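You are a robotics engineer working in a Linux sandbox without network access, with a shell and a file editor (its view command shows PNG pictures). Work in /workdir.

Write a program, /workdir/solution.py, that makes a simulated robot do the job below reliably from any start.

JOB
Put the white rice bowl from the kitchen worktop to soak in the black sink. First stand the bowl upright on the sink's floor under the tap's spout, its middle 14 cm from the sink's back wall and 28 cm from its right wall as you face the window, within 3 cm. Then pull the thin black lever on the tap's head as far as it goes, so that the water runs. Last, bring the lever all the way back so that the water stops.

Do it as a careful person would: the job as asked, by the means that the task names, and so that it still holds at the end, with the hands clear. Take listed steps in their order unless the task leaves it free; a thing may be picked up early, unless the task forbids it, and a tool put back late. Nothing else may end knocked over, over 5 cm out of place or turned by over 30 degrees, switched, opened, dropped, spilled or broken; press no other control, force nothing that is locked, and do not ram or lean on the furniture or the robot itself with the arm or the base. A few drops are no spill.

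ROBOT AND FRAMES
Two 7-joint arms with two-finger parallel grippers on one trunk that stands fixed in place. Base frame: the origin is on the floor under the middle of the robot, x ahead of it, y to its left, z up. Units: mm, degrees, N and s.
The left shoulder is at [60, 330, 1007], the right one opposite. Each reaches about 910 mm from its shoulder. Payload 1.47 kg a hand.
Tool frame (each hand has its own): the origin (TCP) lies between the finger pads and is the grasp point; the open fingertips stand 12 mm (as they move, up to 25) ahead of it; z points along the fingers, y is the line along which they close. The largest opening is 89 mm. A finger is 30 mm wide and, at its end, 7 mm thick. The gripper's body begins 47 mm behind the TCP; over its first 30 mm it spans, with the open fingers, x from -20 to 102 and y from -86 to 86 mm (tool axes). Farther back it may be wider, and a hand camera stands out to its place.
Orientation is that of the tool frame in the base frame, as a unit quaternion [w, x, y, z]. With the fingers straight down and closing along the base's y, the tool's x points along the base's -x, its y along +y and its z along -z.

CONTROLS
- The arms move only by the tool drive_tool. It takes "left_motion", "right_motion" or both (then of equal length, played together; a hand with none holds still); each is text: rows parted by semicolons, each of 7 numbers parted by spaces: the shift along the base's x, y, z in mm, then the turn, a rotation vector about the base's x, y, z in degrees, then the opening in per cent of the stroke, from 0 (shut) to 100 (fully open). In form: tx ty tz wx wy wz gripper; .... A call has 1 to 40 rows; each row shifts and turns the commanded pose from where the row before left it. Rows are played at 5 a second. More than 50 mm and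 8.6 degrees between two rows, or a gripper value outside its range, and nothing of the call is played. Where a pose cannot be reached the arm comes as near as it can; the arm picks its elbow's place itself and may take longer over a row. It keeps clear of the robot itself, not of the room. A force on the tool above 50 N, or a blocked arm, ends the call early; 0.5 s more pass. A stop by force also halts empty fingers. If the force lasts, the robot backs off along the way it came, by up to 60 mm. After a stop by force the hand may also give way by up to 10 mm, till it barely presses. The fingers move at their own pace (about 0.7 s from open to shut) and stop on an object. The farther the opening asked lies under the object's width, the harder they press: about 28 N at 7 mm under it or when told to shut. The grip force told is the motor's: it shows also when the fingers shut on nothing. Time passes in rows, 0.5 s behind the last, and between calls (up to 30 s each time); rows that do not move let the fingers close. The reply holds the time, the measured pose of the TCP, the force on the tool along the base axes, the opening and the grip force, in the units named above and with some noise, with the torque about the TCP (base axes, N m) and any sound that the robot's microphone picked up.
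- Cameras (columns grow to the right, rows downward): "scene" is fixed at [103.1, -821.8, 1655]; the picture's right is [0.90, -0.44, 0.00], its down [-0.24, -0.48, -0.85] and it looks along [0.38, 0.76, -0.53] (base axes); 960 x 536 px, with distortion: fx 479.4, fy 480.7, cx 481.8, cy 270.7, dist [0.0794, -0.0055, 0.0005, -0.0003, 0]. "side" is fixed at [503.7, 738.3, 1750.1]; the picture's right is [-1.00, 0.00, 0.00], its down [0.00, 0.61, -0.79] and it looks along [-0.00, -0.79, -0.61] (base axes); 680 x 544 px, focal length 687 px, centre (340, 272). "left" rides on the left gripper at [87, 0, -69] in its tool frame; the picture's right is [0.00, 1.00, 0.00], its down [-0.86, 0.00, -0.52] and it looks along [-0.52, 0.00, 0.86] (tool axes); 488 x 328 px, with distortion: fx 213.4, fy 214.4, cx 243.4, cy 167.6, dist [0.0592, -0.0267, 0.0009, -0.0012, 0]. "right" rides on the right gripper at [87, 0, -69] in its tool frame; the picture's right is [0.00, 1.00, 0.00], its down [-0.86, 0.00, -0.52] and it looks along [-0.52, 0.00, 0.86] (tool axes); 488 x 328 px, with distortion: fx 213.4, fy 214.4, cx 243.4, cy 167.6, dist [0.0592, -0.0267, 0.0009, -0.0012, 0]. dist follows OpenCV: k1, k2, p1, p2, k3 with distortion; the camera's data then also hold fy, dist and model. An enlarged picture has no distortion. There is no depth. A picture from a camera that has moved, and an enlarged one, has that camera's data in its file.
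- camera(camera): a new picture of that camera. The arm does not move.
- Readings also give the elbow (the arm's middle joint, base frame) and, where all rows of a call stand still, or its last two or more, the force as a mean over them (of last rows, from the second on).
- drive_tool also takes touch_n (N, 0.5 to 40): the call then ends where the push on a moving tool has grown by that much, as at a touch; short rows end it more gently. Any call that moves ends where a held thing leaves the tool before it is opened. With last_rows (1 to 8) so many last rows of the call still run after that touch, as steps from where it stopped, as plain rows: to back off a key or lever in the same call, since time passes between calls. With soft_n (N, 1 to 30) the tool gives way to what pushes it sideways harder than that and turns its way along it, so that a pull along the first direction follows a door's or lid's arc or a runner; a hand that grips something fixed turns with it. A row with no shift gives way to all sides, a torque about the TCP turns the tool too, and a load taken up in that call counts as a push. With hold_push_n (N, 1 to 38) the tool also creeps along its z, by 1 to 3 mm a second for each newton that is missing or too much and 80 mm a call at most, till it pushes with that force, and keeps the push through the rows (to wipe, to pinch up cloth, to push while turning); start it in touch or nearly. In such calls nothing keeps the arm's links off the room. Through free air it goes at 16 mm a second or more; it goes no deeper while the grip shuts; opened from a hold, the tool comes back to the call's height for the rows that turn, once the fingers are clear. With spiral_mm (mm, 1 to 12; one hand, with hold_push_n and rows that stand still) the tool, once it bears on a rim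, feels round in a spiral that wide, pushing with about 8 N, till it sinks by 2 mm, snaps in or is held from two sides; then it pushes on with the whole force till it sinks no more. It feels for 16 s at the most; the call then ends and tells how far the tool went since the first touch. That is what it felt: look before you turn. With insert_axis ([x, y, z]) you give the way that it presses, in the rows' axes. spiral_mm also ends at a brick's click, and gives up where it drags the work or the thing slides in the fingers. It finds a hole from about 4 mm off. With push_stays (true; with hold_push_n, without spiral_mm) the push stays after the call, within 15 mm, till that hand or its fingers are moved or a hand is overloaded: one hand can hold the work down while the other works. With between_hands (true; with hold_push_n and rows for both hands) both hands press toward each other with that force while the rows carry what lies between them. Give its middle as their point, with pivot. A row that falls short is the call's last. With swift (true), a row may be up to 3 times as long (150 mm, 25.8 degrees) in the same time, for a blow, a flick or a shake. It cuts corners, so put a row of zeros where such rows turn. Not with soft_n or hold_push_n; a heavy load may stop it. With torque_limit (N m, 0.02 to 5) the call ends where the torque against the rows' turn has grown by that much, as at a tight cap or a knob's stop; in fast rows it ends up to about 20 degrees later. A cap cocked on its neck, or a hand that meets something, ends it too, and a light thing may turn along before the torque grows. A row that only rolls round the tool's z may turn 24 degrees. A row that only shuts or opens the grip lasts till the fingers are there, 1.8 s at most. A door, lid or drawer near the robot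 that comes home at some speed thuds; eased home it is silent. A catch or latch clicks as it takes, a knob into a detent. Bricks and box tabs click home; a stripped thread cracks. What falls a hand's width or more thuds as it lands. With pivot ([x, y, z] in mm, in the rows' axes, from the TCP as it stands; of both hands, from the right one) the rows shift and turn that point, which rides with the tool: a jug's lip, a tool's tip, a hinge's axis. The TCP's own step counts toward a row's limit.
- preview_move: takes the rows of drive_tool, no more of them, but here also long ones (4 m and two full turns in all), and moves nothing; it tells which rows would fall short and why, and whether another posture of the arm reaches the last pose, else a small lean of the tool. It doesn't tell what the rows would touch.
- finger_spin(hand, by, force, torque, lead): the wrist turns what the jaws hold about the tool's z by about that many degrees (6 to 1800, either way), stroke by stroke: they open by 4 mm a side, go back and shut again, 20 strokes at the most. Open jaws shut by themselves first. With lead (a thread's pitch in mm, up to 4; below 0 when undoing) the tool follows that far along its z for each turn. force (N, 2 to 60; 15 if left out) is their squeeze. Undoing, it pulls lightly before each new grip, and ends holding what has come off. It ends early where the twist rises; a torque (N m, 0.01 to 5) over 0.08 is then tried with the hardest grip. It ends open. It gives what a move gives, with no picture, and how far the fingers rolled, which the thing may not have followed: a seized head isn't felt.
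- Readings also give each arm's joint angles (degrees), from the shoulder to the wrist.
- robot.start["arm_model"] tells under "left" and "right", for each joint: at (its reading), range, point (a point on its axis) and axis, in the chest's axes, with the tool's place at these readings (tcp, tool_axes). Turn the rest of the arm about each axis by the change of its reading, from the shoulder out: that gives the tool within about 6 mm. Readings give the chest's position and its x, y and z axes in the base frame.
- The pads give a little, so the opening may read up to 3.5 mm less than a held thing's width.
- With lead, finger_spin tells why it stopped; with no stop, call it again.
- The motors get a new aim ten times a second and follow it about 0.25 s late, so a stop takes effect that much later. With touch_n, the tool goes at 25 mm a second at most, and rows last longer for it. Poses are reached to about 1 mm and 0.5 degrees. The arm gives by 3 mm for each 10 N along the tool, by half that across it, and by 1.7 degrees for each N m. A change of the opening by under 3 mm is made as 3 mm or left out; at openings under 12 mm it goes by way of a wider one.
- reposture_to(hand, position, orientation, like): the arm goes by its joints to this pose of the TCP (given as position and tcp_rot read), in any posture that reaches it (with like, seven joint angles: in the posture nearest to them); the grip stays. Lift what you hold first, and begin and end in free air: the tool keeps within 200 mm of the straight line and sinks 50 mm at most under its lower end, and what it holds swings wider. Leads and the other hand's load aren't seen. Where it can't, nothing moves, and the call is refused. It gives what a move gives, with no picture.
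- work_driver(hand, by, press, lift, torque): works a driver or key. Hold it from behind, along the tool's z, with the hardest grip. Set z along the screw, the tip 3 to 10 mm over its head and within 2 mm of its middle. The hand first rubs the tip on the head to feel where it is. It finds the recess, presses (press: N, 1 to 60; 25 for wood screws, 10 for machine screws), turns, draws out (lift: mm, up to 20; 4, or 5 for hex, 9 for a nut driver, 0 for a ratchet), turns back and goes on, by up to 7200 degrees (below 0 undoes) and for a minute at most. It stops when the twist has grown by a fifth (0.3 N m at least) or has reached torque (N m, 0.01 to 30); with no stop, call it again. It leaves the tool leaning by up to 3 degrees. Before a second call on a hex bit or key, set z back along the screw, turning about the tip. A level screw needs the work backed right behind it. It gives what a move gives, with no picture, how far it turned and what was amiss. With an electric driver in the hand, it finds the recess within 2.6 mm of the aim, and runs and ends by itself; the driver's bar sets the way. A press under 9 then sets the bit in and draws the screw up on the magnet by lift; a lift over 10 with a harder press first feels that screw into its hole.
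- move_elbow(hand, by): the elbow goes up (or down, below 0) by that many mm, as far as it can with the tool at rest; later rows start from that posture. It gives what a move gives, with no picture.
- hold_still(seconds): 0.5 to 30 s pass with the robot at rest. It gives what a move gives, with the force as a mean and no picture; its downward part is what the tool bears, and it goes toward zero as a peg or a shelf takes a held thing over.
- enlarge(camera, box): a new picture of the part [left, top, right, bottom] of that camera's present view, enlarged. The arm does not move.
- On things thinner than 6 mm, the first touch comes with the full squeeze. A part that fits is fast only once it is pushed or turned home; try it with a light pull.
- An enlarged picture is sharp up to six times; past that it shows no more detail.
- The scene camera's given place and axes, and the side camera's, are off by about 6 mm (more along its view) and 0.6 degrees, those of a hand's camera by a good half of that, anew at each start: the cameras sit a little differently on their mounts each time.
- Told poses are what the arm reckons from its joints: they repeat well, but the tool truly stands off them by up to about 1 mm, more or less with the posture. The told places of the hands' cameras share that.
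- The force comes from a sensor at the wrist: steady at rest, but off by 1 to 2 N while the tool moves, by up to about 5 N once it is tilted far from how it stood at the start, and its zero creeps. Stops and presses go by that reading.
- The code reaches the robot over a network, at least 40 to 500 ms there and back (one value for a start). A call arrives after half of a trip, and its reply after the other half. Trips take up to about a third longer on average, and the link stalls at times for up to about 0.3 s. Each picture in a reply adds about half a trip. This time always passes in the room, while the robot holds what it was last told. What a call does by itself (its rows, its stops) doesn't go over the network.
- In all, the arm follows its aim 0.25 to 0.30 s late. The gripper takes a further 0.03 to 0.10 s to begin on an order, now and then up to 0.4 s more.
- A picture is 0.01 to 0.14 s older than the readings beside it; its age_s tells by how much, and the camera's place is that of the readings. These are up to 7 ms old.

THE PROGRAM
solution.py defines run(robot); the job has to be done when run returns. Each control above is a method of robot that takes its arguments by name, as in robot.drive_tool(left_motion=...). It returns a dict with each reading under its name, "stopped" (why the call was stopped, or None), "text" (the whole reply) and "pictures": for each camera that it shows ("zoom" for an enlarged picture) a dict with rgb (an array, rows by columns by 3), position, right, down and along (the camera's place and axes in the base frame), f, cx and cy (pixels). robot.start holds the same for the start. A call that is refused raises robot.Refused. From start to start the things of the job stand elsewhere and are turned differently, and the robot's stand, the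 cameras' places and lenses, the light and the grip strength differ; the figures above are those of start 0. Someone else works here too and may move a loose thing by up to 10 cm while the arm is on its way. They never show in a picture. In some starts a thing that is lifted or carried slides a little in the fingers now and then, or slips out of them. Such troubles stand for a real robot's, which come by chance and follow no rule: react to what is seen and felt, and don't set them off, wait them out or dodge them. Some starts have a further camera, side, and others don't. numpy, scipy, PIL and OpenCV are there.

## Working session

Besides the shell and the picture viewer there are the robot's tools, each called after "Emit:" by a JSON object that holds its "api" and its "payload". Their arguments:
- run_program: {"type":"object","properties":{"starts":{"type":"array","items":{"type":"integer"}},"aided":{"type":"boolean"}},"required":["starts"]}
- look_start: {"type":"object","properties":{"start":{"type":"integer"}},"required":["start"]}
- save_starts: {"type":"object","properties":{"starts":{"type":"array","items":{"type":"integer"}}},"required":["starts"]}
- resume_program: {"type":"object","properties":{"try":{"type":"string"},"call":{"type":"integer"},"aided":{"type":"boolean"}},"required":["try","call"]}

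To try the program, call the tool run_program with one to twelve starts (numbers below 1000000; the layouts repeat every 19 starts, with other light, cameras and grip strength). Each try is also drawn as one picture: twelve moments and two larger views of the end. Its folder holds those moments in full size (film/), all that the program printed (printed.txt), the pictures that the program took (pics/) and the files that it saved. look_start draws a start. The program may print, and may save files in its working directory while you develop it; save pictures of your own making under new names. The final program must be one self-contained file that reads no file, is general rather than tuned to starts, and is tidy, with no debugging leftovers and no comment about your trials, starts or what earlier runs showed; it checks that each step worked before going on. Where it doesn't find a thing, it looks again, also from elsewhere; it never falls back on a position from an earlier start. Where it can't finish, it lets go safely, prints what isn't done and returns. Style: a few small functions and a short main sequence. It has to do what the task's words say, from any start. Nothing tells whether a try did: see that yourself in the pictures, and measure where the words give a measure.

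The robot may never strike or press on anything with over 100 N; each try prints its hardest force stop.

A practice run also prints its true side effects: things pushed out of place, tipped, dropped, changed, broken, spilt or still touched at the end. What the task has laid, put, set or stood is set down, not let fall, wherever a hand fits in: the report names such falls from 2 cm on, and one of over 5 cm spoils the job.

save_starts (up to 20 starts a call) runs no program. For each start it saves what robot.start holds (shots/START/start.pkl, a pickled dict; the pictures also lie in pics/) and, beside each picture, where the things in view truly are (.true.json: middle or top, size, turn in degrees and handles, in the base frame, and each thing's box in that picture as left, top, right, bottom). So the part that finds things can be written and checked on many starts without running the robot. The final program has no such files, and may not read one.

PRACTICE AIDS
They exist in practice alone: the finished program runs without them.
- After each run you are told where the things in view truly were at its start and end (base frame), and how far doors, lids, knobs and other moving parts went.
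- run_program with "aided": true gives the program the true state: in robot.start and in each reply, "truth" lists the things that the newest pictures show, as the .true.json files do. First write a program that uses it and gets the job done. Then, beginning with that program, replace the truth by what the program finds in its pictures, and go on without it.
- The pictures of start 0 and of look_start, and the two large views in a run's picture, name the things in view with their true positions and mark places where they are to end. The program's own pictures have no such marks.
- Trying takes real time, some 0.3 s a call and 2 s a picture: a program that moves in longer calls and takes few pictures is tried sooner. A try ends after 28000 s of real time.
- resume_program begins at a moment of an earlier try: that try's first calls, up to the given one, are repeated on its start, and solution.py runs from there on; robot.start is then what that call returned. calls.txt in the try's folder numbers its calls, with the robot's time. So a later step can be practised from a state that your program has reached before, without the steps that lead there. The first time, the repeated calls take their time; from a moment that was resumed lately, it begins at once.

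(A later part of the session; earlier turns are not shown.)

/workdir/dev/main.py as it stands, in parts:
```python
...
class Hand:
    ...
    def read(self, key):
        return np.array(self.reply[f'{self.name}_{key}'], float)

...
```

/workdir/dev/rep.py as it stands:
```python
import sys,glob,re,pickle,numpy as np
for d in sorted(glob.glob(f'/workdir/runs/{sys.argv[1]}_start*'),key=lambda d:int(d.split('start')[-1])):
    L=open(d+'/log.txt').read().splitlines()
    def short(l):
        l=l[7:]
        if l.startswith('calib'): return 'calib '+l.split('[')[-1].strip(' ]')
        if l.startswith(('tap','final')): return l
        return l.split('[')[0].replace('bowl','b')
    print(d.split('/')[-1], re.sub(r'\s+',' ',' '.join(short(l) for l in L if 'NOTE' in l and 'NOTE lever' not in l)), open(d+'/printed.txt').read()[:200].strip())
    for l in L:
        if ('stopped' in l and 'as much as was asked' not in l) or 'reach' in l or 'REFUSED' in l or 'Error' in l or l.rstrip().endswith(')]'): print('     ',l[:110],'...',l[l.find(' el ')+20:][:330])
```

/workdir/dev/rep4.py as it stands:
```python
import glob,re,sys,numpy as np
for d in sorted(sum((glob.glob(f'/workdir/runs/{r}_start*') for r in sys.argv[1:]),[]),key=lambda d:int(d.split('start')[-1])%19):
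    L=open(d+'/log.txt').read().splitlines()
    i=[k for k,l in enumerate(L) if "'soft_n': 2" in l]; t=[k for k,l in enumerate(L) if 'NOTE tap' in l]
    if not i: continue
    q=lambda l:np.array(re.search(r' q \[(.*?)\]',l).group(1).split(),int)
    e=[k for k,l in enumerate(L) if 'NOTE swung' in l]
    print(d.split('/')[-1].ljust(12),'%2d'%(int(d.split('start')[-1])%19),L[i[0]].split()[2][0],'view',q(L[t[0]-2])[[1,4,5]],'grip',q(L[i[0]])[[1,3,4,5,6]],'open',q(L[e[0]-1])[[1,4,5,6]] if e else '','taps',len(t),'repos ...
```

```bash
cd /workdir/dev; python3 rep4.py 023; python3 rep.py 023 | cut -c1-400; grep -v "^ *note(" main.py > ../solution.py; cd ..; python3 -B -c "import solution"; md5sum solution.py; sed -n '/^# -.*moving/,/^# -.*the bowl/p;/^# -.*the tap/,$p' solution.py; python3 - <<'E'
import ast,re
s=open('/workdir/solution.py').read(); t=ast.parse(s)
names=[n.name for n in ast.walk(t) if isinstance(n,(ast.FunctionDef,ast.ClassDef))]+[x.id for n in t.body if isinstance(n,ast.Assign) for x in ast.walk(n.targets[0]) if isinstance(x,ast.Name)]
print('unused:',[n for n in names if len(re.findall(r'\b'+n+r'\b',s))<2]); print(max(map(len,s.splitlines())))
E
```

```text
023_start137  4 l view [ -1  63 -11] grip [60 44 68 29 18] open [ 84 163   2 -56] taps 2 repos 0
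023_start156  4 l view [ -1  58 -12] grip [59 46 68 29 17] open [ 82 169   4 -65] taps 2 repos 0
023_start194  4 l view [ -2  48 -12] grip [ 42  51 -33  19  62] open [ 85 -14 -27 127] taps 2 repos 1
023_start175  4 l view [ -2  55 -12] grip [58 49 67 27 16] open [ 84 169   6 -63] taps 2 repos 0
023_start148 15 l view [-33  80  14] grip [ 10 101 -47   0  69] open [  16 -172   42  166] taps 2 repos 0
023_start167 15 l view [-34  80  12] grip [ 10 102 -44   0  66] open [  45 -175   43  138] taps 2 repos 0
023_start137 sink 1.59 b 1.87 calib 0.77 grip -33.82 -1 b 0.99 b 0.88 b 0.85 b 0.99 tap 0.85 [ 3.79 1.64 -0.28 0.96] swung 42.05 1.0 swung -0.45 1.0 tap 0.84 [ 0.78 0.75 -0.24 0.3 ] b 0.85 final [-6.44 1.33 0. ] 0.0 
023_start148 sink 1.38 b 2.15 calib 0.74 grip 4.59 -1 b 0.98 b 0.9 b 0.8 b 0.99 tap 0.79 [ 3.51 2.09 -0.33 1.53] swung 42.32 1.0 swung 0.7 1.0 tap 0.83 [ 2.62 1. -0.4 0.74] b 0.84 final [-3.38 1.59 0. ] 0.0 
023_start156 sink 1.47 b 2.09 calib 0.76 grip -33.6 -1 b 0.98 b 0.91 b 0.88 b 0.99 tap 0.82 [ 2.28 -0.72 -0.8 0.32] swung 41.45 1.0 swung 0.04 1.0 tap 0.84 [ 2.97 -1.82 -0.64 0.34] b 0.89 final [-4.81 3.32 0. ] 0.0 
023_start167 sink 1.27 b 2.66 calib 0.81 grip 5.08 -1 b 0.99 b 0.92 b 0.85 b 0.99 tap 0.85 [ 0.44 0.84 -0.4 0.59] swung 41.51 1.0 swung -0.38 1.0 tap 0.82 [ 0.46 -0.24 -0.15 -0.39] b 0.91 final [-3.61 0.45 0. ] 0.0 
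023_start175 sink 1.11 b 1.82 calib 0.76 grip -34.14 -1 b 0.98 b 0.88 b 0.85 b 0.99 tap 0.83 [ 0.54 2.26 -0.21 0.15] swung 40.83 1.0 swung -0.14 1.0 tap 0.82 [ 3.18 2.7 -0.33 0.78] b 0.83 final [-6.91 0.16 -0. ] 0.0 
023_start194 sink 1.8 b 2.2 calib 0.7 grip -34.4 -1 b 0.98 b 0.87 b 0.86 b 0.99 tap 0.8 [-0.48 1.55 -0.97 -0.72] swung 41.02 1.0 swung -0.15 1.0 tap 0.82 [ 2.96 2.87 -0.9 -0.23] b 0.84 final [-5.81 3.86 -0. ] 0.0 
      21 drive left 8 {} t 60.6 p [ 692.4  242.4 1227.7] F [-0.2 -0.1  0.1] w 32.5 q [-14  -2  30 114  47 -11 -42] e ...    [('left hand out of reach, approached as far as the arm can', "row 2 (row 2: the arm can't take that pose from this posture; short by 10.0 mm and 4.0 deg")]
dea6559a1aa47dad9601fd29b23f698d  solution.py
# ---------------------------------------------------------------- moving

class Hand:
    """One arm with its gripper and camera."""

    def __init__(self, robot, name):
        self.robot, self.name, self.reply = robot, name, robot.start
        self.shoulder = np.add(robot.start['chest position'], robot.start['arm_model'][name]['point'][0])
        self.opening, self.mount = 100, np.zeros(6)

    def read(self, key):
        return np.array(self.reply[f'{self.name}_{key}'], float)

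    @property
    def pose(self):
        return Pose(self.read('position'), Rotation.from_quat(np.roll(self.read('tcp_rot'), -1)).as_matrix())

    @property
    def holds(self):
        return self.opening == 0 and self.read('width') > 0.8

    def look(self):
        return View(self.robot.camera(camera=self.name)['pictures'][self.name], self.mount)

    def drive(self, rows, **options):
        """Play rows of shift and turn; False if something stopped them."""
        for first in range(0, len(rows), 40):
            text = ';'.join(' '.join(f'{v:.3f}' for v in (*row, self.opening)) for row in rows[first:first + 40])
            self.reply = self.robot.drive_tool(**{f'{self.name}_motion': text}, **options)
            if self.reply['stopped']:
                return False
        return True

    def move(self, *poses, step=35, slack=5, **options):
        """Go straight from pose to pose; True if the hand got to the last."""
        rows = []
        for last, pose in zip((self.pose, *poses), poses):
            shift, spin = pose.at - last.at, spin_between(last, pose)
            count = int(max(length(shift) / step, length(spin) / 7)) + 1
            rows += [np.r_[shift, spin] / count] * count
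        return self.drive(rows, **options) and length(self.pose.at - poses[-1].at) < slack

    def jaws(self, opening, **options):
        self.opening = opening
        self.drive(np.zeros((5, 6)), **options)

    def stand_by(self, toward):
        """Take a plain posture high over the worktop: elbow up, fingers down, camera outward."""
        pose = Pose(self.shoulder + heading(toward) * 330 + UP * 280, tool_axes(toward, 0, heading(toward)))
        joints = [toward if self.name == 'right' else -toward, 0, 0, 90, 0, 70, 0]
        quaternion = np.roll(Rotation.from_matrix(pose.axes).as_quat(), 1)
        try:
            self.reply = self.robot.reposture_to(hand=self.name, position=pose.at.tolist(),
                                                 orientation=quaternion.tolist(), like=[float(j) for j in joints])
        except self.robot.Refused:
            self.move(pose)

    def travel(self, pose):
        """Go up, over and down to a pose; an arm that gets stuck starts afresh from its plain posture."""
        if self.move(raised(self.pose), raised(pose), pose):
            return True
        self.move(raised(self.pose))
        self.stand_by(bearing(pose.at - self.shoulder))
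        return self.move(raised(pose), pose)

    def overlook(self, point):
        """Bring the camera high over a point of the worktop, or as near as is easy, and take a picture."""
        way = (point - self.shoulder)[:2]
        high = self.shoulder + heading(bearing(way)) * np.clip(length(way) - 220, 250, 560) + UP * 340
        self.opening = 0
        self.travel(Pose(high, tool_axes(bearing(way), 45, UP)))
        return self.look()


# ---------------------------------------------------------------- finding the sink

def find_sink(hands, views):
    """The sink's rough place, from where the cameras stand or else from higher up."""
    sink = see_sink([views[name] for name in ('scene', 'left', 'right')])
    for hand in hands:
        if sink is None:
            hand.stand_by(0)
            sink = see_sink([hand.overlook(hand.shoulder + heading(0) * 550), views['scene']])
    if sink is None:
        raise Unfinished('the job was not begun, as the sink was not found')
    return sink


def fit_mount(views, place):
    """The sink's x, y and yaw together with the camera's shift and turn on its mount, from coarse to fine."""
    def score(values):
        outline = sink_outline(values)
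        for view in views:
            view.mount = values[:, None, 3:]
        return sum(view.support(*outline, slack) for view in views) - 0.002 * length(values[:, 3:] / MOUNT_PLAY) ** 2

    fit = np.r_[place, np.zeros(6)]
    for slack, width, rounds in ((10, 3, 20), (2.5, 1, 30)):
        fit = climb(score, fit, width * np.r_[5, 5, 0.5, MOUNT_PLAY], rounds)[1]
    return fit


def measure_sink(hand, sink):
    """The sink's exact frame, from differently turned views of the hand's camera, which they also calibrate."""
    views = [View(hand.robot.start['pictures'][hand.name])]
    guesses = grid(range(-48, 49, 8), range(-48, 49, 8), range(-3, 4)) + [*sink.at[:2], bearing(sink.axes[:, 0])]
    for aside in (0, -150, 150):
        view = hand.overlook(to_base(sink, np.array([0, aside, 0])))
        views.append(view)
        fit = fit_mount(views, match([view], sink_outline, guesses, (4, 4, 0.5), 5)[1])
        hand.mount = view.mount = fit[3:]
        if view.support(*sink_outline(fit[None]), 2.5) > 0.45:
            return level_frame(fit, 0)
    raise Unfinished('the job was not begun, as the sink could not be measured')


def pick_hand(hands, sink, bowl):
    """The hand with the shorter reach to its work; the other one stands aside."""
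    hand, idle = sorted(hands, key=lambda h: length(([to_base(sink, GOAL), bowl] - h.shoulder)[:, :2]).max())
    idle.stand_by(80 * np.sign(idle.shoulder[1]))
    hand.stand_by(bearing(sink.at - hand.shoulder))
    return hand


# ---------------------------------------------------------------- the bowl
# ---------------------------------------------------------------- the tap

def find_tap(hand, sink):
    """The tap's frame (on the hinge, x along the spout) and how far its lever stands open."""
    hinge, spout = to_base(sink, TAP_HINGE), bearing(sink.axes[:, 0]) + SPOUT_HEADING
    guesses = grid(range(-40, 41, 5), range(-40, 41, 5), (-5, 0, 5), range(0, 41, 5)) + [*hinge[:2], spout, 0]
    hand.opening = 100
    for toward in spout - np.array([42, 30, 54]):
        hand.travel(Pose(hinge - heading(toward) * 170 + UP * 55, tool_axes(toward, 75, UP)))
        view = hand.look()
        support, tap = match([view], lambda taps: tap_outline(taps, view.picture['position']), guesses, (2, 2, 1, 2), 1.5)
        if support > 0.6:
            return level_frame(tap, hinge[2]), tap[3]
    raise Unfinished('the water is not known to have run and stopped, as the tap was not found')


def swung(pose, tap, angle):
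    """A pose turned about the hinge the way the lever opens."""
    spin = turn(-angle * tap.axes[:, 1])
    return Pose(tap.at + spin @ (pose.at - tap.at), spin @ pose.axes)


def grip_lever(hand, tap, angle, veer):
    """Take the lever near its end, veering off the straight reach. Gives the unloaded force and torque, or None."""
    spout, rod = bearing(tap.axes[:, 0]), swung(tap, tap, LEVER_SLOPE)
    middle = to_base(rod, np.array([LEVER_GRIP, 0, LEVER_OFFSET]))
    toward = np.clip(bearing(middle - hand.shoulder), spout - 32, spout + 32) + veer
    grip = swung(Pose(middle, tool_axes(toward, 70, rod.axes[:, 0])), tap, angle)
    hand.opening = 36
    if not (hand.travel(behind(grip, 150)) and hand.move(behind(grip, 45)) and hand.move(grip, step=5, touch_n=5)):
        return None
    unloaded = hand.read('force'), hand.read('torque')
    hand.jaws(0, soft_n=2)
    return unloaded if 6 < hand.read('width') < 13 else None


def swing_lever(hand, tap, unloaded, angle, stop):
    """Turn the held lever from an angle to one of its stops. Gives its new angle and whether it bore on that stop."""
    start, way = hand.pose, 1 if stop else -1
    axis = -way * tap.axes[:, 1]
    hand.move(*(swung(start, tap, way * a) for a in np.arange(2, max(way * (stop - angle) - 6, 3), 2)), soft_n=3)
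    for _ in range(14):
        force, torque = hand.read('force') - unloaded[0], hand.read('torque') - unloaded[1]
        bears = (np.cross(hand.pose.at - tap.at, force) / 1000 + torque) @ axis < -0.5
        if bears or not hand.holds:
            break
        hand.drive([np.r_[swung(hand.pose, tap, way * 1.5).at - hand.pose.at, axis * 1.5], np.zeros(6)])
    angle += way * spin_between(start, hand.pose) @ axis
    hand.jaws(0, soft_n=3)
    return angle, bears and way * (stop - angle) < 4


def run_water(hand, sink):
    """Pull the lever to its stop and bring it back, till it is also seen to stand shut."""
    pulled = shut = False
    for veer in (0, 12, 0, 24, 0):
        tap, angle = find_tap(hand, sink)
        if pulled and shut and angle < 4:
            return
        unloaded = grip_lever(hand, tap, angle, veer)
        if unloaded and not pulled:
            angle, pulled = swing_lever(hand, tap, unloaded, angle, LEVER_TRAVEL)
        shut = unloaded and hand.holds and swing_lever(hand, tap, unloaded, angle, 0)[1]
        hand.jaws(36)
        hand.move(behind(hand.pose, 45), step=15)
        hand.move(behind(hand.pose, 105))
    raise Unfinished('the lever was not brought all the way back' if pulled else 'the lever was not pulled all the way')


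# ---------------------------------------------------------------- the job

def get_ready(robot, hands):
    """Find the sink and the bowl, and the hand that is to do the work."""
    views = {name: View(picture) for name, picture in robot.start['pictures'].items()}
    sink = find_sink(hands, views)
    bowl = see_bowl(views.values(), sink, 0.37) or search_bowl(pick_hand(hands, sink, sink.at), sink)
    hand = pick_hand(hands, sink, bowl.at)
    return hand, measure_sink(hand, sink), bowl


def run(robot):
    hands = [Hand(robot, 'left'), Hand(robot, 'right')]
    try:
        hand, sink, bowl = get_ready(robot, hands)
        for _ in range(2):
            put_bowl_in_sink(hand, sink, bowl)
            run_water(hand, sink)
            bowl = search_bowl(hand, sink)
            if in_place(sink, bowl, 25):
                return
        raise Unfinished('the bowl did not stay at its place')
    except (Unfinished, robot.Refused) as reason:
        print('Not done:', reason)
        for hand in hands:
            if hand.holds:
                let_go(hand)
unused: []
122
```

```bash
cd /workdir && md5sum solution.py && wc -l solution.py && cat solution.py
```

```text
dea6559a1aa47dad9601fd29b23f698d  solution.py
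510 solution.py
"""Stand the rice bowl under the tap in the sink, run the water and stop it again."""
from collections import namedtuple

import cv2
import numpy as np
from scipy.spatial.transform import Rotation

# Sizes in mm and degrees. The sink's frame has x toward the window and y to the left;
# its origin lies on the room's floor under the middle of the basin.
WORKTOP, BASIN_FLOOR = 930, 775
BASIN = np.array([200, 340])
BOWL_RADIUS, BOWL_HEIGHT, BOWL_FLARE = 57.5, 57, 27
BOWL_TILT = 14  # at most, with its foot partly on an edge
GOAL = np.array([BASIN[0] - 140, 280 - BASIN[1], BASIN_FLOOR + BOWL_HEIGHT])  # the middle of the bowl's rim
SINK_EDGES = [  # from, to, points; the darker side lies to the left
    ((-222, 345), (-222, -345), 20), ((320, -345), (320, 345), 20),
    ((300, 364), (-205, 364), 15), ((-205, -365), (300, -365), 15),
    ((-194, 320), (-194, -320), 12), ((350, -345), (350, 345), 8)]
TAP_HINGE, SPOUT_HEADING = np.array([65, -45, 1171]), 35
LEVER_SLOPE, LEVER_OFFSET, LEVER_GRIP, LEVER_TRAVEL = 32, 18, 64, 40
TAP_EDGES = [  # turns with the lever, slope, offset from the hinge, span, signed radius
    (True, LEVER_SLOPE, LEVER_OFFSET, (15, 75), 4.5), (True, LEVER_SLOPE, LEVER_OFFSET, (15, 75), -4.5),
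    (False, -90, 162, (60, 150), 13), (False, -90, 162, (60, 150), -13), (False, -6.5, 0, (50, 130), 13)]

UP = np.array([0.0, 0.0, 1.0])
MOUNT_PLAY = np.array([3, 3, 3, 0.35, 0.35, 0.35])

Pose = namedtuple('Pose', 'at axes')


class Unfinished(Exception):
    """A step that could not be done."""


# ---------------------------------------------------------------- geometry

def heading(angle):
    angle = np.radians(angle)
    return np.stack([np.cos(angle), np.sin(angle), 0 * angle], -1)


def bearing(way):
    return np.degrees(np.arctan2(way[1], way[0]))


def length(way):
    return np.linalg.norm(way, axis=-1)


def turn(degrees):
    return Rotation.from_rotvec(degrees, degrees=True).as_matrix()


def spin_between(pose, other):
    return Rotation.from_matrix(other.axes @ pose.axes.T).as_rotvec(degrees=True)


def grid(*ranges):
    return np.stack(np.meshgrid(*ranges), -1).reshape(-1, len(ranges)).astype(float)


def tool_axes(toward, lean, camera_side):
    """Fingers leaning from straight down toward a heading, the camera on the given side."""
    z = heading(toward) * np.sin(np.radians(lean)) - UP * np.cos(np.radians(lean))
    y = np.cross(z, camera_side)
    y /= length(y)
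    return np.c_[np.cross(y, z), y, z]


def level_frame(place, height):
    """The frame at a place given as x, y and yaw."""
    return Pose(np.r_[place[:2], height], turn(UP * place[2]))


def behind(pose, distance):
    return Pose(pose.at - pose.axes[:, 2] * distance, pose.axes)


def raised(pose):
    """The pose drawn back along its fingers till they are well above the worktop."""
    return behind(pose, max(WORKTOP + 150 - pose.at[2], 0) / max(-pose.axes[2, 2], 0.5))


def to_base(frame, points):
    return frame.at + points @ frame.axes.T


def to_frame(frame, points):
    return (points - frame.at) @ frame.axes


def ground(points):
    """Height of what lies under points given in the sink's frame."""
    return np.where((abs(points[..., :2]) < BASIN).all(-1), BASIN_FLOOR, WORKTOP)


# ---------------------------------------------------------------- seeing

class View:
    """A picture's edges, sorted by their direction, for matching outlines against."""
    WAYS = 24

    def __init__(self, picture, mount=np.zeros(6)):
        self.picture, self.mount = picture, mount
        grey = cv2.GaussianBlur(cv2.resize(np.float32(picture['rgb']).mean(2), None, fx=2, fy=2), (0, 0), 1.4)
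        dx, dy = cv2.Sobel(grey, -1, 1, 0), cv2.Sobel(grey, -1, 0, 1)
        flat = cv2.Canny(np.int16(dx), np.int16(dy), 18, 43, L2gradient=True) == 0
        way = np.arctan2(-dx, dy) * self.WAYS / (2 * np.pi)
        others = (flat | ((way - k + 1.2) % self.WAYS > 2.4) for k in range(self.WAYS))
        gaps = (cv2.distanceTransform(np.uint8(other), cv2.DIST_L2, 5) for other in others)
        self.gaps = np.stack([cv2.convertScaleAbs(np.minimum(gap, 64), alpha=4) for gap in gaps])
        self.gaps[:, [0, -1]] = self.gaps[:, :, [0, -1]] = 255

    def project(self, points):
        """Column, row and depth of points, allowing for how the camera sits on its mount."""
        p = self.picture
        local = (points - p['position']) @ np.c_[p['right'], p['down'], p['along']]
        local = local - self.mount[..., :3] - np.cross(np.radians(self.mount[..., 3:]), local)
        depth = np.maximum(local[..., 2], 20)
        x, y = local[..., 0] / depth, local[..., 1] / depth
        k1, k2, p1, p2, k3 = p.get('dist', np.zeros(5))
        r = np.minimum(x * x + y * y, 2)
        gain = 1 + r * (k1 + r * (k2 + r * k3))
        x, y = x * gain + 2 * p1 * x * y + p2 * (r + 2 * x * x), y * gain + 2 * p2 * x * y + p1 * (r + 2 * y * y)
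        return p['f'] * x + p['cx'], p.get('fy', p['f']) * y + p['cy'], depth

    def support(self, points, tangents, slack):
        """Share of an outline's points that have a like-directed edge within about slack mm."""
        (col, row, depth), (col2, row2, _) = self.project(points), self.project(points + tangents)
        way = np.round(np.arctan2(row2 - row, col2 - col) * self.WAYS / (2 * np.pi)) % self.WAYS
        cell = np.ravel_multi_index(np.int32([way, 2 * row + 1, 2 * col + 1]), self.gaps.shape, mode='clip')
        gap = self.gaps.take(cell)
        return np.mean((gap < 255) / (1 + (gap / 8 * depth / self.picture['f'] / slack) ** 2), -1)


def climb(score, start, spread, rounds=14):
    """The best score near start, and where it is."""
    random, cover = np.random.default_rng(0), np.diag(np.square(spread))
    for _ in range(rounds):
        steps = random.multivariate_normal(0 * start, cover, 300)
        steps = steps[np.argsort(-score(start + steps))[:30]]
        start, cover = start + steps.mean(0), steps.T @ steps / len(steps)
    return score(start[None])[0], start


def match(views, outline, guesses, spread, slack):
    """Refine the likeliest guesses; gives the best one's support, summed over the views, and its values."""
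    def score(values, slack=slack):
        points, tangents = outline(values)
        return sum(view.support(points, tangents, slack) for view in views)

    batches = np.array_split(guesses, len(guesses) // 500 + 1)
    rough = np.concatenate([score(batch, 1.5 * spread[0]) for batch in batches])
    return max((climb(score, guess, spread) for guess in guesses[np.argsort(-rough)[:5]]), key=lambda fit: fit[0])


def sink_outline(places):
    """The black rim's edges for rows of x, y, yaw."""
    flat = np.concatenate([np.linspace(a, b, n) for a, b, n in SINK_EDGES])
    ways = np.concatenate([[np.sign(np.subtract(b, a))] * n for a, b, n in SINK_EDGES])
    axes = np.stack([heading(places[:, 2]), heading(places[:, 2] + 90)], 1)
    return places[:, None, :3] * [1, 1, 0] + flat @ axes + UP * (WORKTOP + 2), ways @ axes


def bowl_outline(bowls):
    """The white rim's edge for rows of its middle and its tilt, a rotation vector."""
    ring, tilt = heading(np.arange(0, 360, 6)), turn(-np.clip(bowls[:, 3:], -BOWL_TILT, BOWL_TILT))
    return bowls[:, None, :3] + ring @ tilt * BOWL_RADIUS, np.cross(ring, UP) @ tilt


def tap_outline(taps, eye):
    """The edges of lever, riser and spout as seen from eye, for rows of x, y, heading, lever angle."""
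    hinge, level = taps[:, None, :3] * [1, 1, 0] + UP * TAP_HINGE[2], heading(taps[:, 2:3])
    points, tangents = [], []
    for turns, slope, offset, span, radius in TAP_EDGES:
        slope = np.radians(slope + turns * taps[:, 3, None, None])
        way, across = level * np.cos(slope) + UP * np.sin(slope), UP * np.cos(slope) - level * np.sin(slope)
        line = hinge + across * offset + way * np.linspace(*span, 12)[:, None]
        aside = np.cross(way, line - eye)
        points.append(line + radius * aside / length(aside)[..., None])
        tangents.append(np.broadcast_to(-np.sign(radius) * way, line.shape))
    return np.concatenate(points, 1), np.concatenate(tangents, 1)


def see_sink(views):
    """The sink's frame, roughly, or None."""
    guesses = grid(range(350, 951, 25), range(-800, 801, 25), range(-68, 69, 4))
    support, place = match(views, sink_outline, guesses, (10, 10, 2), 6)
    return level_frame(place, 0) if support > 0.25 * len(views) else None


def see_bowl(views, sink, least, near=None):
    """The pose of the bowl's rim on the worktop or in the basin, or None; near is its place in a close view."""
    spots = grid(range(-300, 260, 8), range(-900, 901, 8))
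    spots = to_base(sink, np.c_[spots, ground(spots) + BOWL_HEIGHT])
    guesses = np.c_[spots, 0 * spots]
    if near is None:
        support, rim = match(views, bowl_outline, guesses, (3, 3, 0, 0, 0, 0), 3)
    else:
        support, rim = match(views, bowl_outline, guesses[length(spots - near) < 130], (3, 3, 4, 4, 4, 0), 2)
    return Pose(rim[:3], turn(np.clip(rim[3:], -BOWL_TILT, BOWL_TILT))) if support > least * len(views) else None


# ---------------------------------------------------------------- moving

class Hand:
    """One arm with its gripper and camera."""

    def __init__(self, robot, name):
        self.robot, self.name, self.reply = robot, name, robot.start
        self.shoulder = np.add(robot.start['chest position'], robot.start['arm_model'][name]['point'][0])
        self.opening, self.mount = 100, np.zeros(6)

    def read(self, key):
        return np.array(self.reply[f'{self.name}_{key}'], float)

    @property
    def pose(self):
        return Pose(self.read('position'), Rotation.from_quat(np.roll(self.read('tcp_rot'), -1)).as_matrix())

    @property
    def holds(self):
        return self.opening == 0 and self.read('width') > 0.8

    def look(self):
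        return View(self.robot.camera(camera=self.name)['pictures'][self.name], self.mount)

    def drive(self, rows, **options):
        """Play rows of shift and turn; False if something stopped them."""
        for first in range(0, len(rows), 40):
            text = ';'.join(' '.join(f'{v:.3f}' for v in (*row, self.opening)) for row in rows[first:first + 40])
            self.reply = self.robot.drive_tool(**{f'{self.name}_motion': text}, **options)
            if self.reply['stopped']:
                return False
        return True

    def move(self, *poses, step=35, slack=5, **options):
        """Go straight from pose to pose; True if the hand got to the last."""
        rows = []
        for last, pose in zip((self.pose, *poses), poses):
            shift, spin = pose.at - last.at, spin_between(last, pose)
            count = int(max(length(shift) / step, length(spin) / 7)) + 1
            rows += [np.r_[shift, spin] / count] * count
        return self.drive(rows, **options) and length(self.pose.at - poses[-1].at) < slack

    def jaws(self, opening, **options):
        self.opening = opening
        self.drive(np.zeros((5, 6)), **options)

    def stand_by(self, toward):
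        """Take a plain posture high over the worktop: elbow up, fingers down, camera outward."""
        pose = Pose(self.shoulder + heading(toward) * 330 + UP * 280, tool_axes(toward, 0, heading(toward)))
        joints = [toward if self.name == 'right' else -toward, 0, 0, 90, 0, 70, 0]
        quaternion = np.roll(Rotation.from_matrix(pose.axes).as_quat(), 1)
        try:
            self.reply = self.robot.reposture_to(hand=self.name, position=pose.at.tolist(),
                                                 orientation=quaternion.tolist(), like=[float(j) for j in joints])
        except self.robot.Refused:
            self.move(pose)

    def travel(self, pose):
        """Go up, over and down to a pose; an arm that gets stuck starts afresh from its plain posture."""
        if self.move(raised(self.pose), raised(pose), pose):
            return True
        self.move(raised(self.pose))
        self.stand_by(bearing(pose.at - self.shoulder))
        return self.move(raised(pose), pose)

    def overlook(self, point):
        """Bring the camera high over a point of the worktop, or as near as is easy, and take a picture."""
        way = (point - self.shoulder)[:2]
        high = self.shoulder + heading(bearing(way)) * np.clip(length(way) - 220, 250, 560) + UP * 340
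        self.opening = 0
        self.travel(Pose(high, tool_axes(bearing(way), 45, UP)))
        return self.look()


# ---------------------------------------------------------------- finding the sink

def find_sink(hands, views):
    """The sink's rough place, from where the cameras stand or else from higher up."""
    sink = see_sink([views[name] for name in ('scene', 'left', 'right')])
    for hand in hands:
        if sink is None:
            hand.stand_by(0)
            sink = see_sink([hand.overlook(hand.shoulder + heading(0) * 550), views['scene']])
    if sink is None:
        raise Unfinished('the job was not begun, as the sink was not found')
    return sink


def fit_mount(views, place):
    """The sink's x, y and yaw together with the camera's shift and turn on its mount, from coarse to fine."""
    def score(values):
        outline = sink_outline(values)
        for view in views:
            view.mount = values[:, None, 3:]
        return sum(view.support(*outline, slack) for view in views) - 0.002 * length(values[:, 3:] / MOUNT_PLAY) ** 2

    fit = np.r_[place, np.zeros(6)]
    for slack, width, rounds in ((10, 3, 20), (2.5, 1, 30)):
        fit = climb(score, fit, width * np.r_[5, 5, 0.5, MOUNT_PLAY], rounds)[1]
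    return fit


def measure_sink(hand, sink):
    """The sink's exact frame, from differently turned views of the hand's camera, which they also calibrate."""
    views = [View(hand.robot.start['pictures'][hand.name])]
    guesses = grid(range(-48, 49, 8), range(-48, 49, 8), range(-3, 4)) + [*sink.at[:2], bearing(sink.axes[:, 0])]
    for aside in (0, -150, 150):
        view = hand.overlook(to_base(sink, np.array([0, aside, 0])))
        views.append(view)
        fit = fit_mount(views, match([view], sink_outline, guesses, (4, 4, 0.5), 5)[1])
        hand.mount = view.mount = fit[3:]
        if view.support(*sink_outline(fit[None]), 2.5) > 0.45:
            return level_frame(fit, 0)
    raise Unfinished('the job was not begun, as the sink could not be measured')


def pick_hand(hands, sink, bowl):
    """The hand with the shorter reach to its work; the other one stands aside."""
    hand, idle = sorted(hands, key=lambda h: length(([to_base(sink, GOAL), bowl] - h.shoulder)[:, :2]).max())
    idle.stand_by(80 * np.sign(idle.shoulder[1]))
    hand.stand_by(bearing(sink.at - hand.shoulder))
    return hand


# ---------------------------------------------------------------- the bowl

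def search_bowl(hand, sink):
    """Look over the basin and the worktop round it until the bowl is seen."""
    for spot in ((0, -150), (-150, -450), (0, 150), (-150, 450), (0, -650), (150, -250)):
        bowl = see_bowl([hand.overlook(to_base(sink, np.r_[spot, 0]))], sink, 0.55)
        if bowl is not None:
            return bowl
    raise Unfinished('the bowl is not soaking at its place, as it was not found with its mouth up')


def rim_pose(bowl, toward, side):
    """Fingers astride the bowl's wall and in line with it."""
    axes = tool_axes(toward, BOWL_FLARE, heading(toward + 90 * side))
    return Pose(to_base(bowl, axes[:, 2] * 14 - heading(toward) * (BOWL_RADIUS - 1.5)), bowl.axes @ axes)


def choose_grip(hand, sink, bowl):
    """The heading and camera side that keep the hand off walls and tap, and the wrist in easy reach."""
    body = np.r_[grid((-25, 110), (-80, 80), (-47, -100)), grid((-55, 55), (-55, 55), (-150, -210))]
    outward, onward = bearing(bowl.at - hand.shoulder), bearing(to_base(sink, GOAL) - hand.shoulder)

    def cost(grip):
        pose = rim_pose(bowl, *grip)
        points = to_frame(sink, to_base(pose, body))
        in_wall = np.minimum((abs(points[:, :2]) - BASIN + 15).max(1), WORKTOP + 15 - points[:, 2]).max()
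        in_tap = 170 - length(to_frame(sink, behind(pose, 400).at) - TAP_HINGE)
        reach = length((behind(pose, 247).at - hand.shoulder)[:2])
        turning = length(heading(grip[0]) - heading(onward))
        return 10 * max(in_wall, in_tap, 0) + 2 * max(reach - 540, 240 - reach, 0) + 50 * turning

    return min(((outward - side * angle, side) for angle in range(0, 181, 10) for side in (1, -1)), key=cost)


def take_bowl(hand, sink, bowl):
    """Close in by stages, making sure at each that the bowl is still there. Gives the grip, or None."""
    grip = choose_grip(hand, sink, bowl)
    hand.opening = 50
    if not hand.travel(behind(rim_pose(bowl, *grip), 120)):
        return None
    for distance, options in ((60, {}), (0, {'step': 5, 'touch_n': 4}), (None, {})):
        seen = see_bowl([hand.look()], sink, 0.45, near=bowl.at)
        if seen is None or length(seen.at - bowl.at) > (25 if distance == 60 else 6):
            return None
        bowl = seen
        if distance is not None and not hand.move(behind(rim_pose(bowl, *grip), distance), **options):
            return None
    hand.jaws(0)
    return (bowl, *grip) if hand.holds else None


def carry_bowl(hand, sink, bowl, toward, side):
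    """Carry the bowl low over the worktop and down into the basin, till it hangs just over its place."""
    goal = to_base(sink, GOAL)
    onward = bearing(goal - hand.shoulder)
    clear = to_base(sink, np.clip(to_frame(sink, bowl.at), GOAL - [30, 150, 0], GOAL + [30, 150, 200]))
    lifted, over, low = (rim_pose(Pose(at + UP * height, np.eye(3)), way, side)
                         for at, height, way in ((bowl.at, 30, toward), (clear, 30, onward), (goal, 25, onward)))
    return hand.move(lifted, step=10, slack=15) and hand.holds and hand.move(over, low, step=25)


def let_go(hand):
    """Lower a held bowl till it stands, open the fingers and draw them back."""
    if hand.holds:
        at, axes = hand.pose
        hand.move(Pose(np.r_[at[:2], BASIN_FLOOR + 35], axes), step=2, touch_n=3)
    hand.jaws(max(hand.opening, 40))
    hand.move(behind(hand.pose, 50), step=15)
    hand.move(behind(hand.pose, 70))


def in_place(sink, bowl, slack):
    return length(to_frame(sink, bowl.at) - GOAL) < slack and bowl.axes[2, 2] > 0.98


def put_bowl_in_sink(hand, sink, bowl):
    """Bring the bowl to its place, finding it anew whenever it has moved or slipped."""
    for _ in range(10):
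        if in_place(sink, bowl, 15):
            return
        held = take_bowl(hand, sink, bowl)
        expected = to_base(sink, GOAL) if held and carry_bowl(hand, sink, *held) else bowl.at
        let_go(hand)
        bowl = see_bowl([hand.look()], sink, 0.6, near=expected) or search_bowl(hand, sink)
    raise Unfinished('the bowl is not at its place in the sink, and no water was run into it there')


# ---------------------------------------------------------------- the tap

def find_tap(hand, sink):
    """The tap's frame (on the hinge, x along the spout) and how far its lever stands open."""
    hinge, spout = to_base(sink, TAP_HINGE), bearing(sink.axes[:, 0]) + SPOUT_HEADING
    guesses = grid(range(-40, 41, 5), range(-40, 41, 5), (-5, 0, 5), range(0, 41, 5)) + [*hinge[:2], spout, 0]
    hand.opening = 100
    for toward in spout - np.array([42, 30, 54]):
        hand.travel(Pose(hinge - heading(toward) * 170 + UP * 55, tool_axes(toward, 75, UP)))
        view = hand.look()
        support, tap = match([view], lambda taps: tap_outline(taps, view.picture['position']), guesses, (2, 2, 1, 2), 1.5)
        if support > 0.6:
            return level_frame(tap, hinge[2]), tap[3]
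    raise Unfinished('the water is not known to have run and stopped, as the tap was not found')


def swung(pose, tap, angle):
    """A pose turned about the hinge the way the lever opens."""
    spin = turn(-angle * tap.axes[:, 1])
    return Pose(tap.at + spin @ (pose.at - tap.at), spin @ pose.axes)


def grip_lever(hand, tap, angle, veer):
    """Take the lever near its end, veering off the straight reach. Gives the unloaded force and torque, or None."""
    spout, rod = bearing(tap.axes[:, 0]), swung(tap, tap, LEVER_SLOPE)
    middle = to_base(rod, np.array([LEVER_GRIP, 0, LEVER_OFFSET]))
    toward = np.clip(bearing(middle - hand.shoulder), spout - 32, spout + 32) + veer
    grip = swung(Pose(middle, tool_axes(toward, 70, rod.axes[:, 0])), tap, angle)
    hand.opening = 36
    if not (hand.travel(behind(grip, 150)) and hand.move(behind(grip, 45)) and hand.move(grip, step=5, touch_n=5)):
        return None
    unloaded = hand.read('force'), hand.read('torque')
    hand.jaws(0, soft_n=2)
    return unloaded if 6 < hand.read('width') < 13 else None


def swing_lever(hand, tap, unloaded, angle, stop):
    """Turn the held lever from an angle to one of its stops. Gives its new angle and whether it bore on that stop."""
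    start, way = hand.pose, 1 if stop else -1
    axis = -way * tap.axes[:, 1]
    hand.move(*(swung(start, tap, way * a) for a in np.arange(2, max(way * (stop - angle) - 6, 3), 2)), soft_n=3)
    for _ in range(14):
        force, torque = hand.read('force') - unloaded[0], hand.read('torque') - unloaded[1]
        bears = (np.cross(hand.pose.at - tap.at, force) / 1000 + torque) @ axis < -0.5
        if bears or not hand.holds:
            break
        hand.drive([np.r_[swung(hand.pose, tap, way * 1.5).at - hand.pose.at, axis * 1.5], np.zeros(6)])
    angle += way * spin_between(start, hand.pose) @ axis
    hand.jaws(0, soft_n=3)
    return angle, bears and way * (stop - angle) < 4


def run_water(hand, sink):
    """Pull the lever to its stop and bring it back, till it is also seen to stand shut."""
    pulled = shut = False
    for veer in (0, 12, 0, 24, 0):
        tap, angle = find_tap(hand, sink)
        if pulled and shut and angle < 4:
            return
        unloaded = grip_lever(hand, tap, angle, veer)
        if unloaded and not pulled:
            angle, pulled = swing_lever(hand, tap, unloaded, angle, LEVER_TRAVEL)
        shut = unloaded and hand.holds and swing_lever(hand, tap, unloaded, angle, 0)[1]
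        hand.jaws(36)
        hand.move(behind(hand.pose, 45), step=15)
        hand.move(behind(hand.pose, 105))
    raise Unfinished('the lever was not brought all the way back' if pulled else 'the lever was not pulled all the way')


# ---------------------------------------------------------------- the job

def get_ready(robot, hands):
    """Find the sink and the bowl, and the hand that is to do the work."""
    views = {name: View(picture) for name, picture in robot.start['pictures'].items()}
    sink = find_sink(hands, views)
    bowl = see_bowl(views.values(), sink, 0.37) or search_bowl(pick_hand(hands, sink, sink.at), sink)
    hand = pick_hand(hands, sink, bowl.at)
    return hand, measure_sink(hand, sink), bowl


def run(robot):
    hands = [Hand(robot, 'left'), Hand(robot, 'right')]
    try:
        hand, sink, bowl = get_ready(robot, hands)
        for _ in range(2):
            put_bowl_in_sink(hand, sink, bowl)
            run_water(hand, sink)
            bowl = search_bowl(hand, sink)
            if in_place(sink, bowl, 25):
                return
        raise Unfinished('the bowl did not stay at its place')
    except (Unfinished, robot.Refused) as reason:
        print('Not done:', reason)
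        for hand in hands:
            if hand.holds:
                let_go(hand)
```

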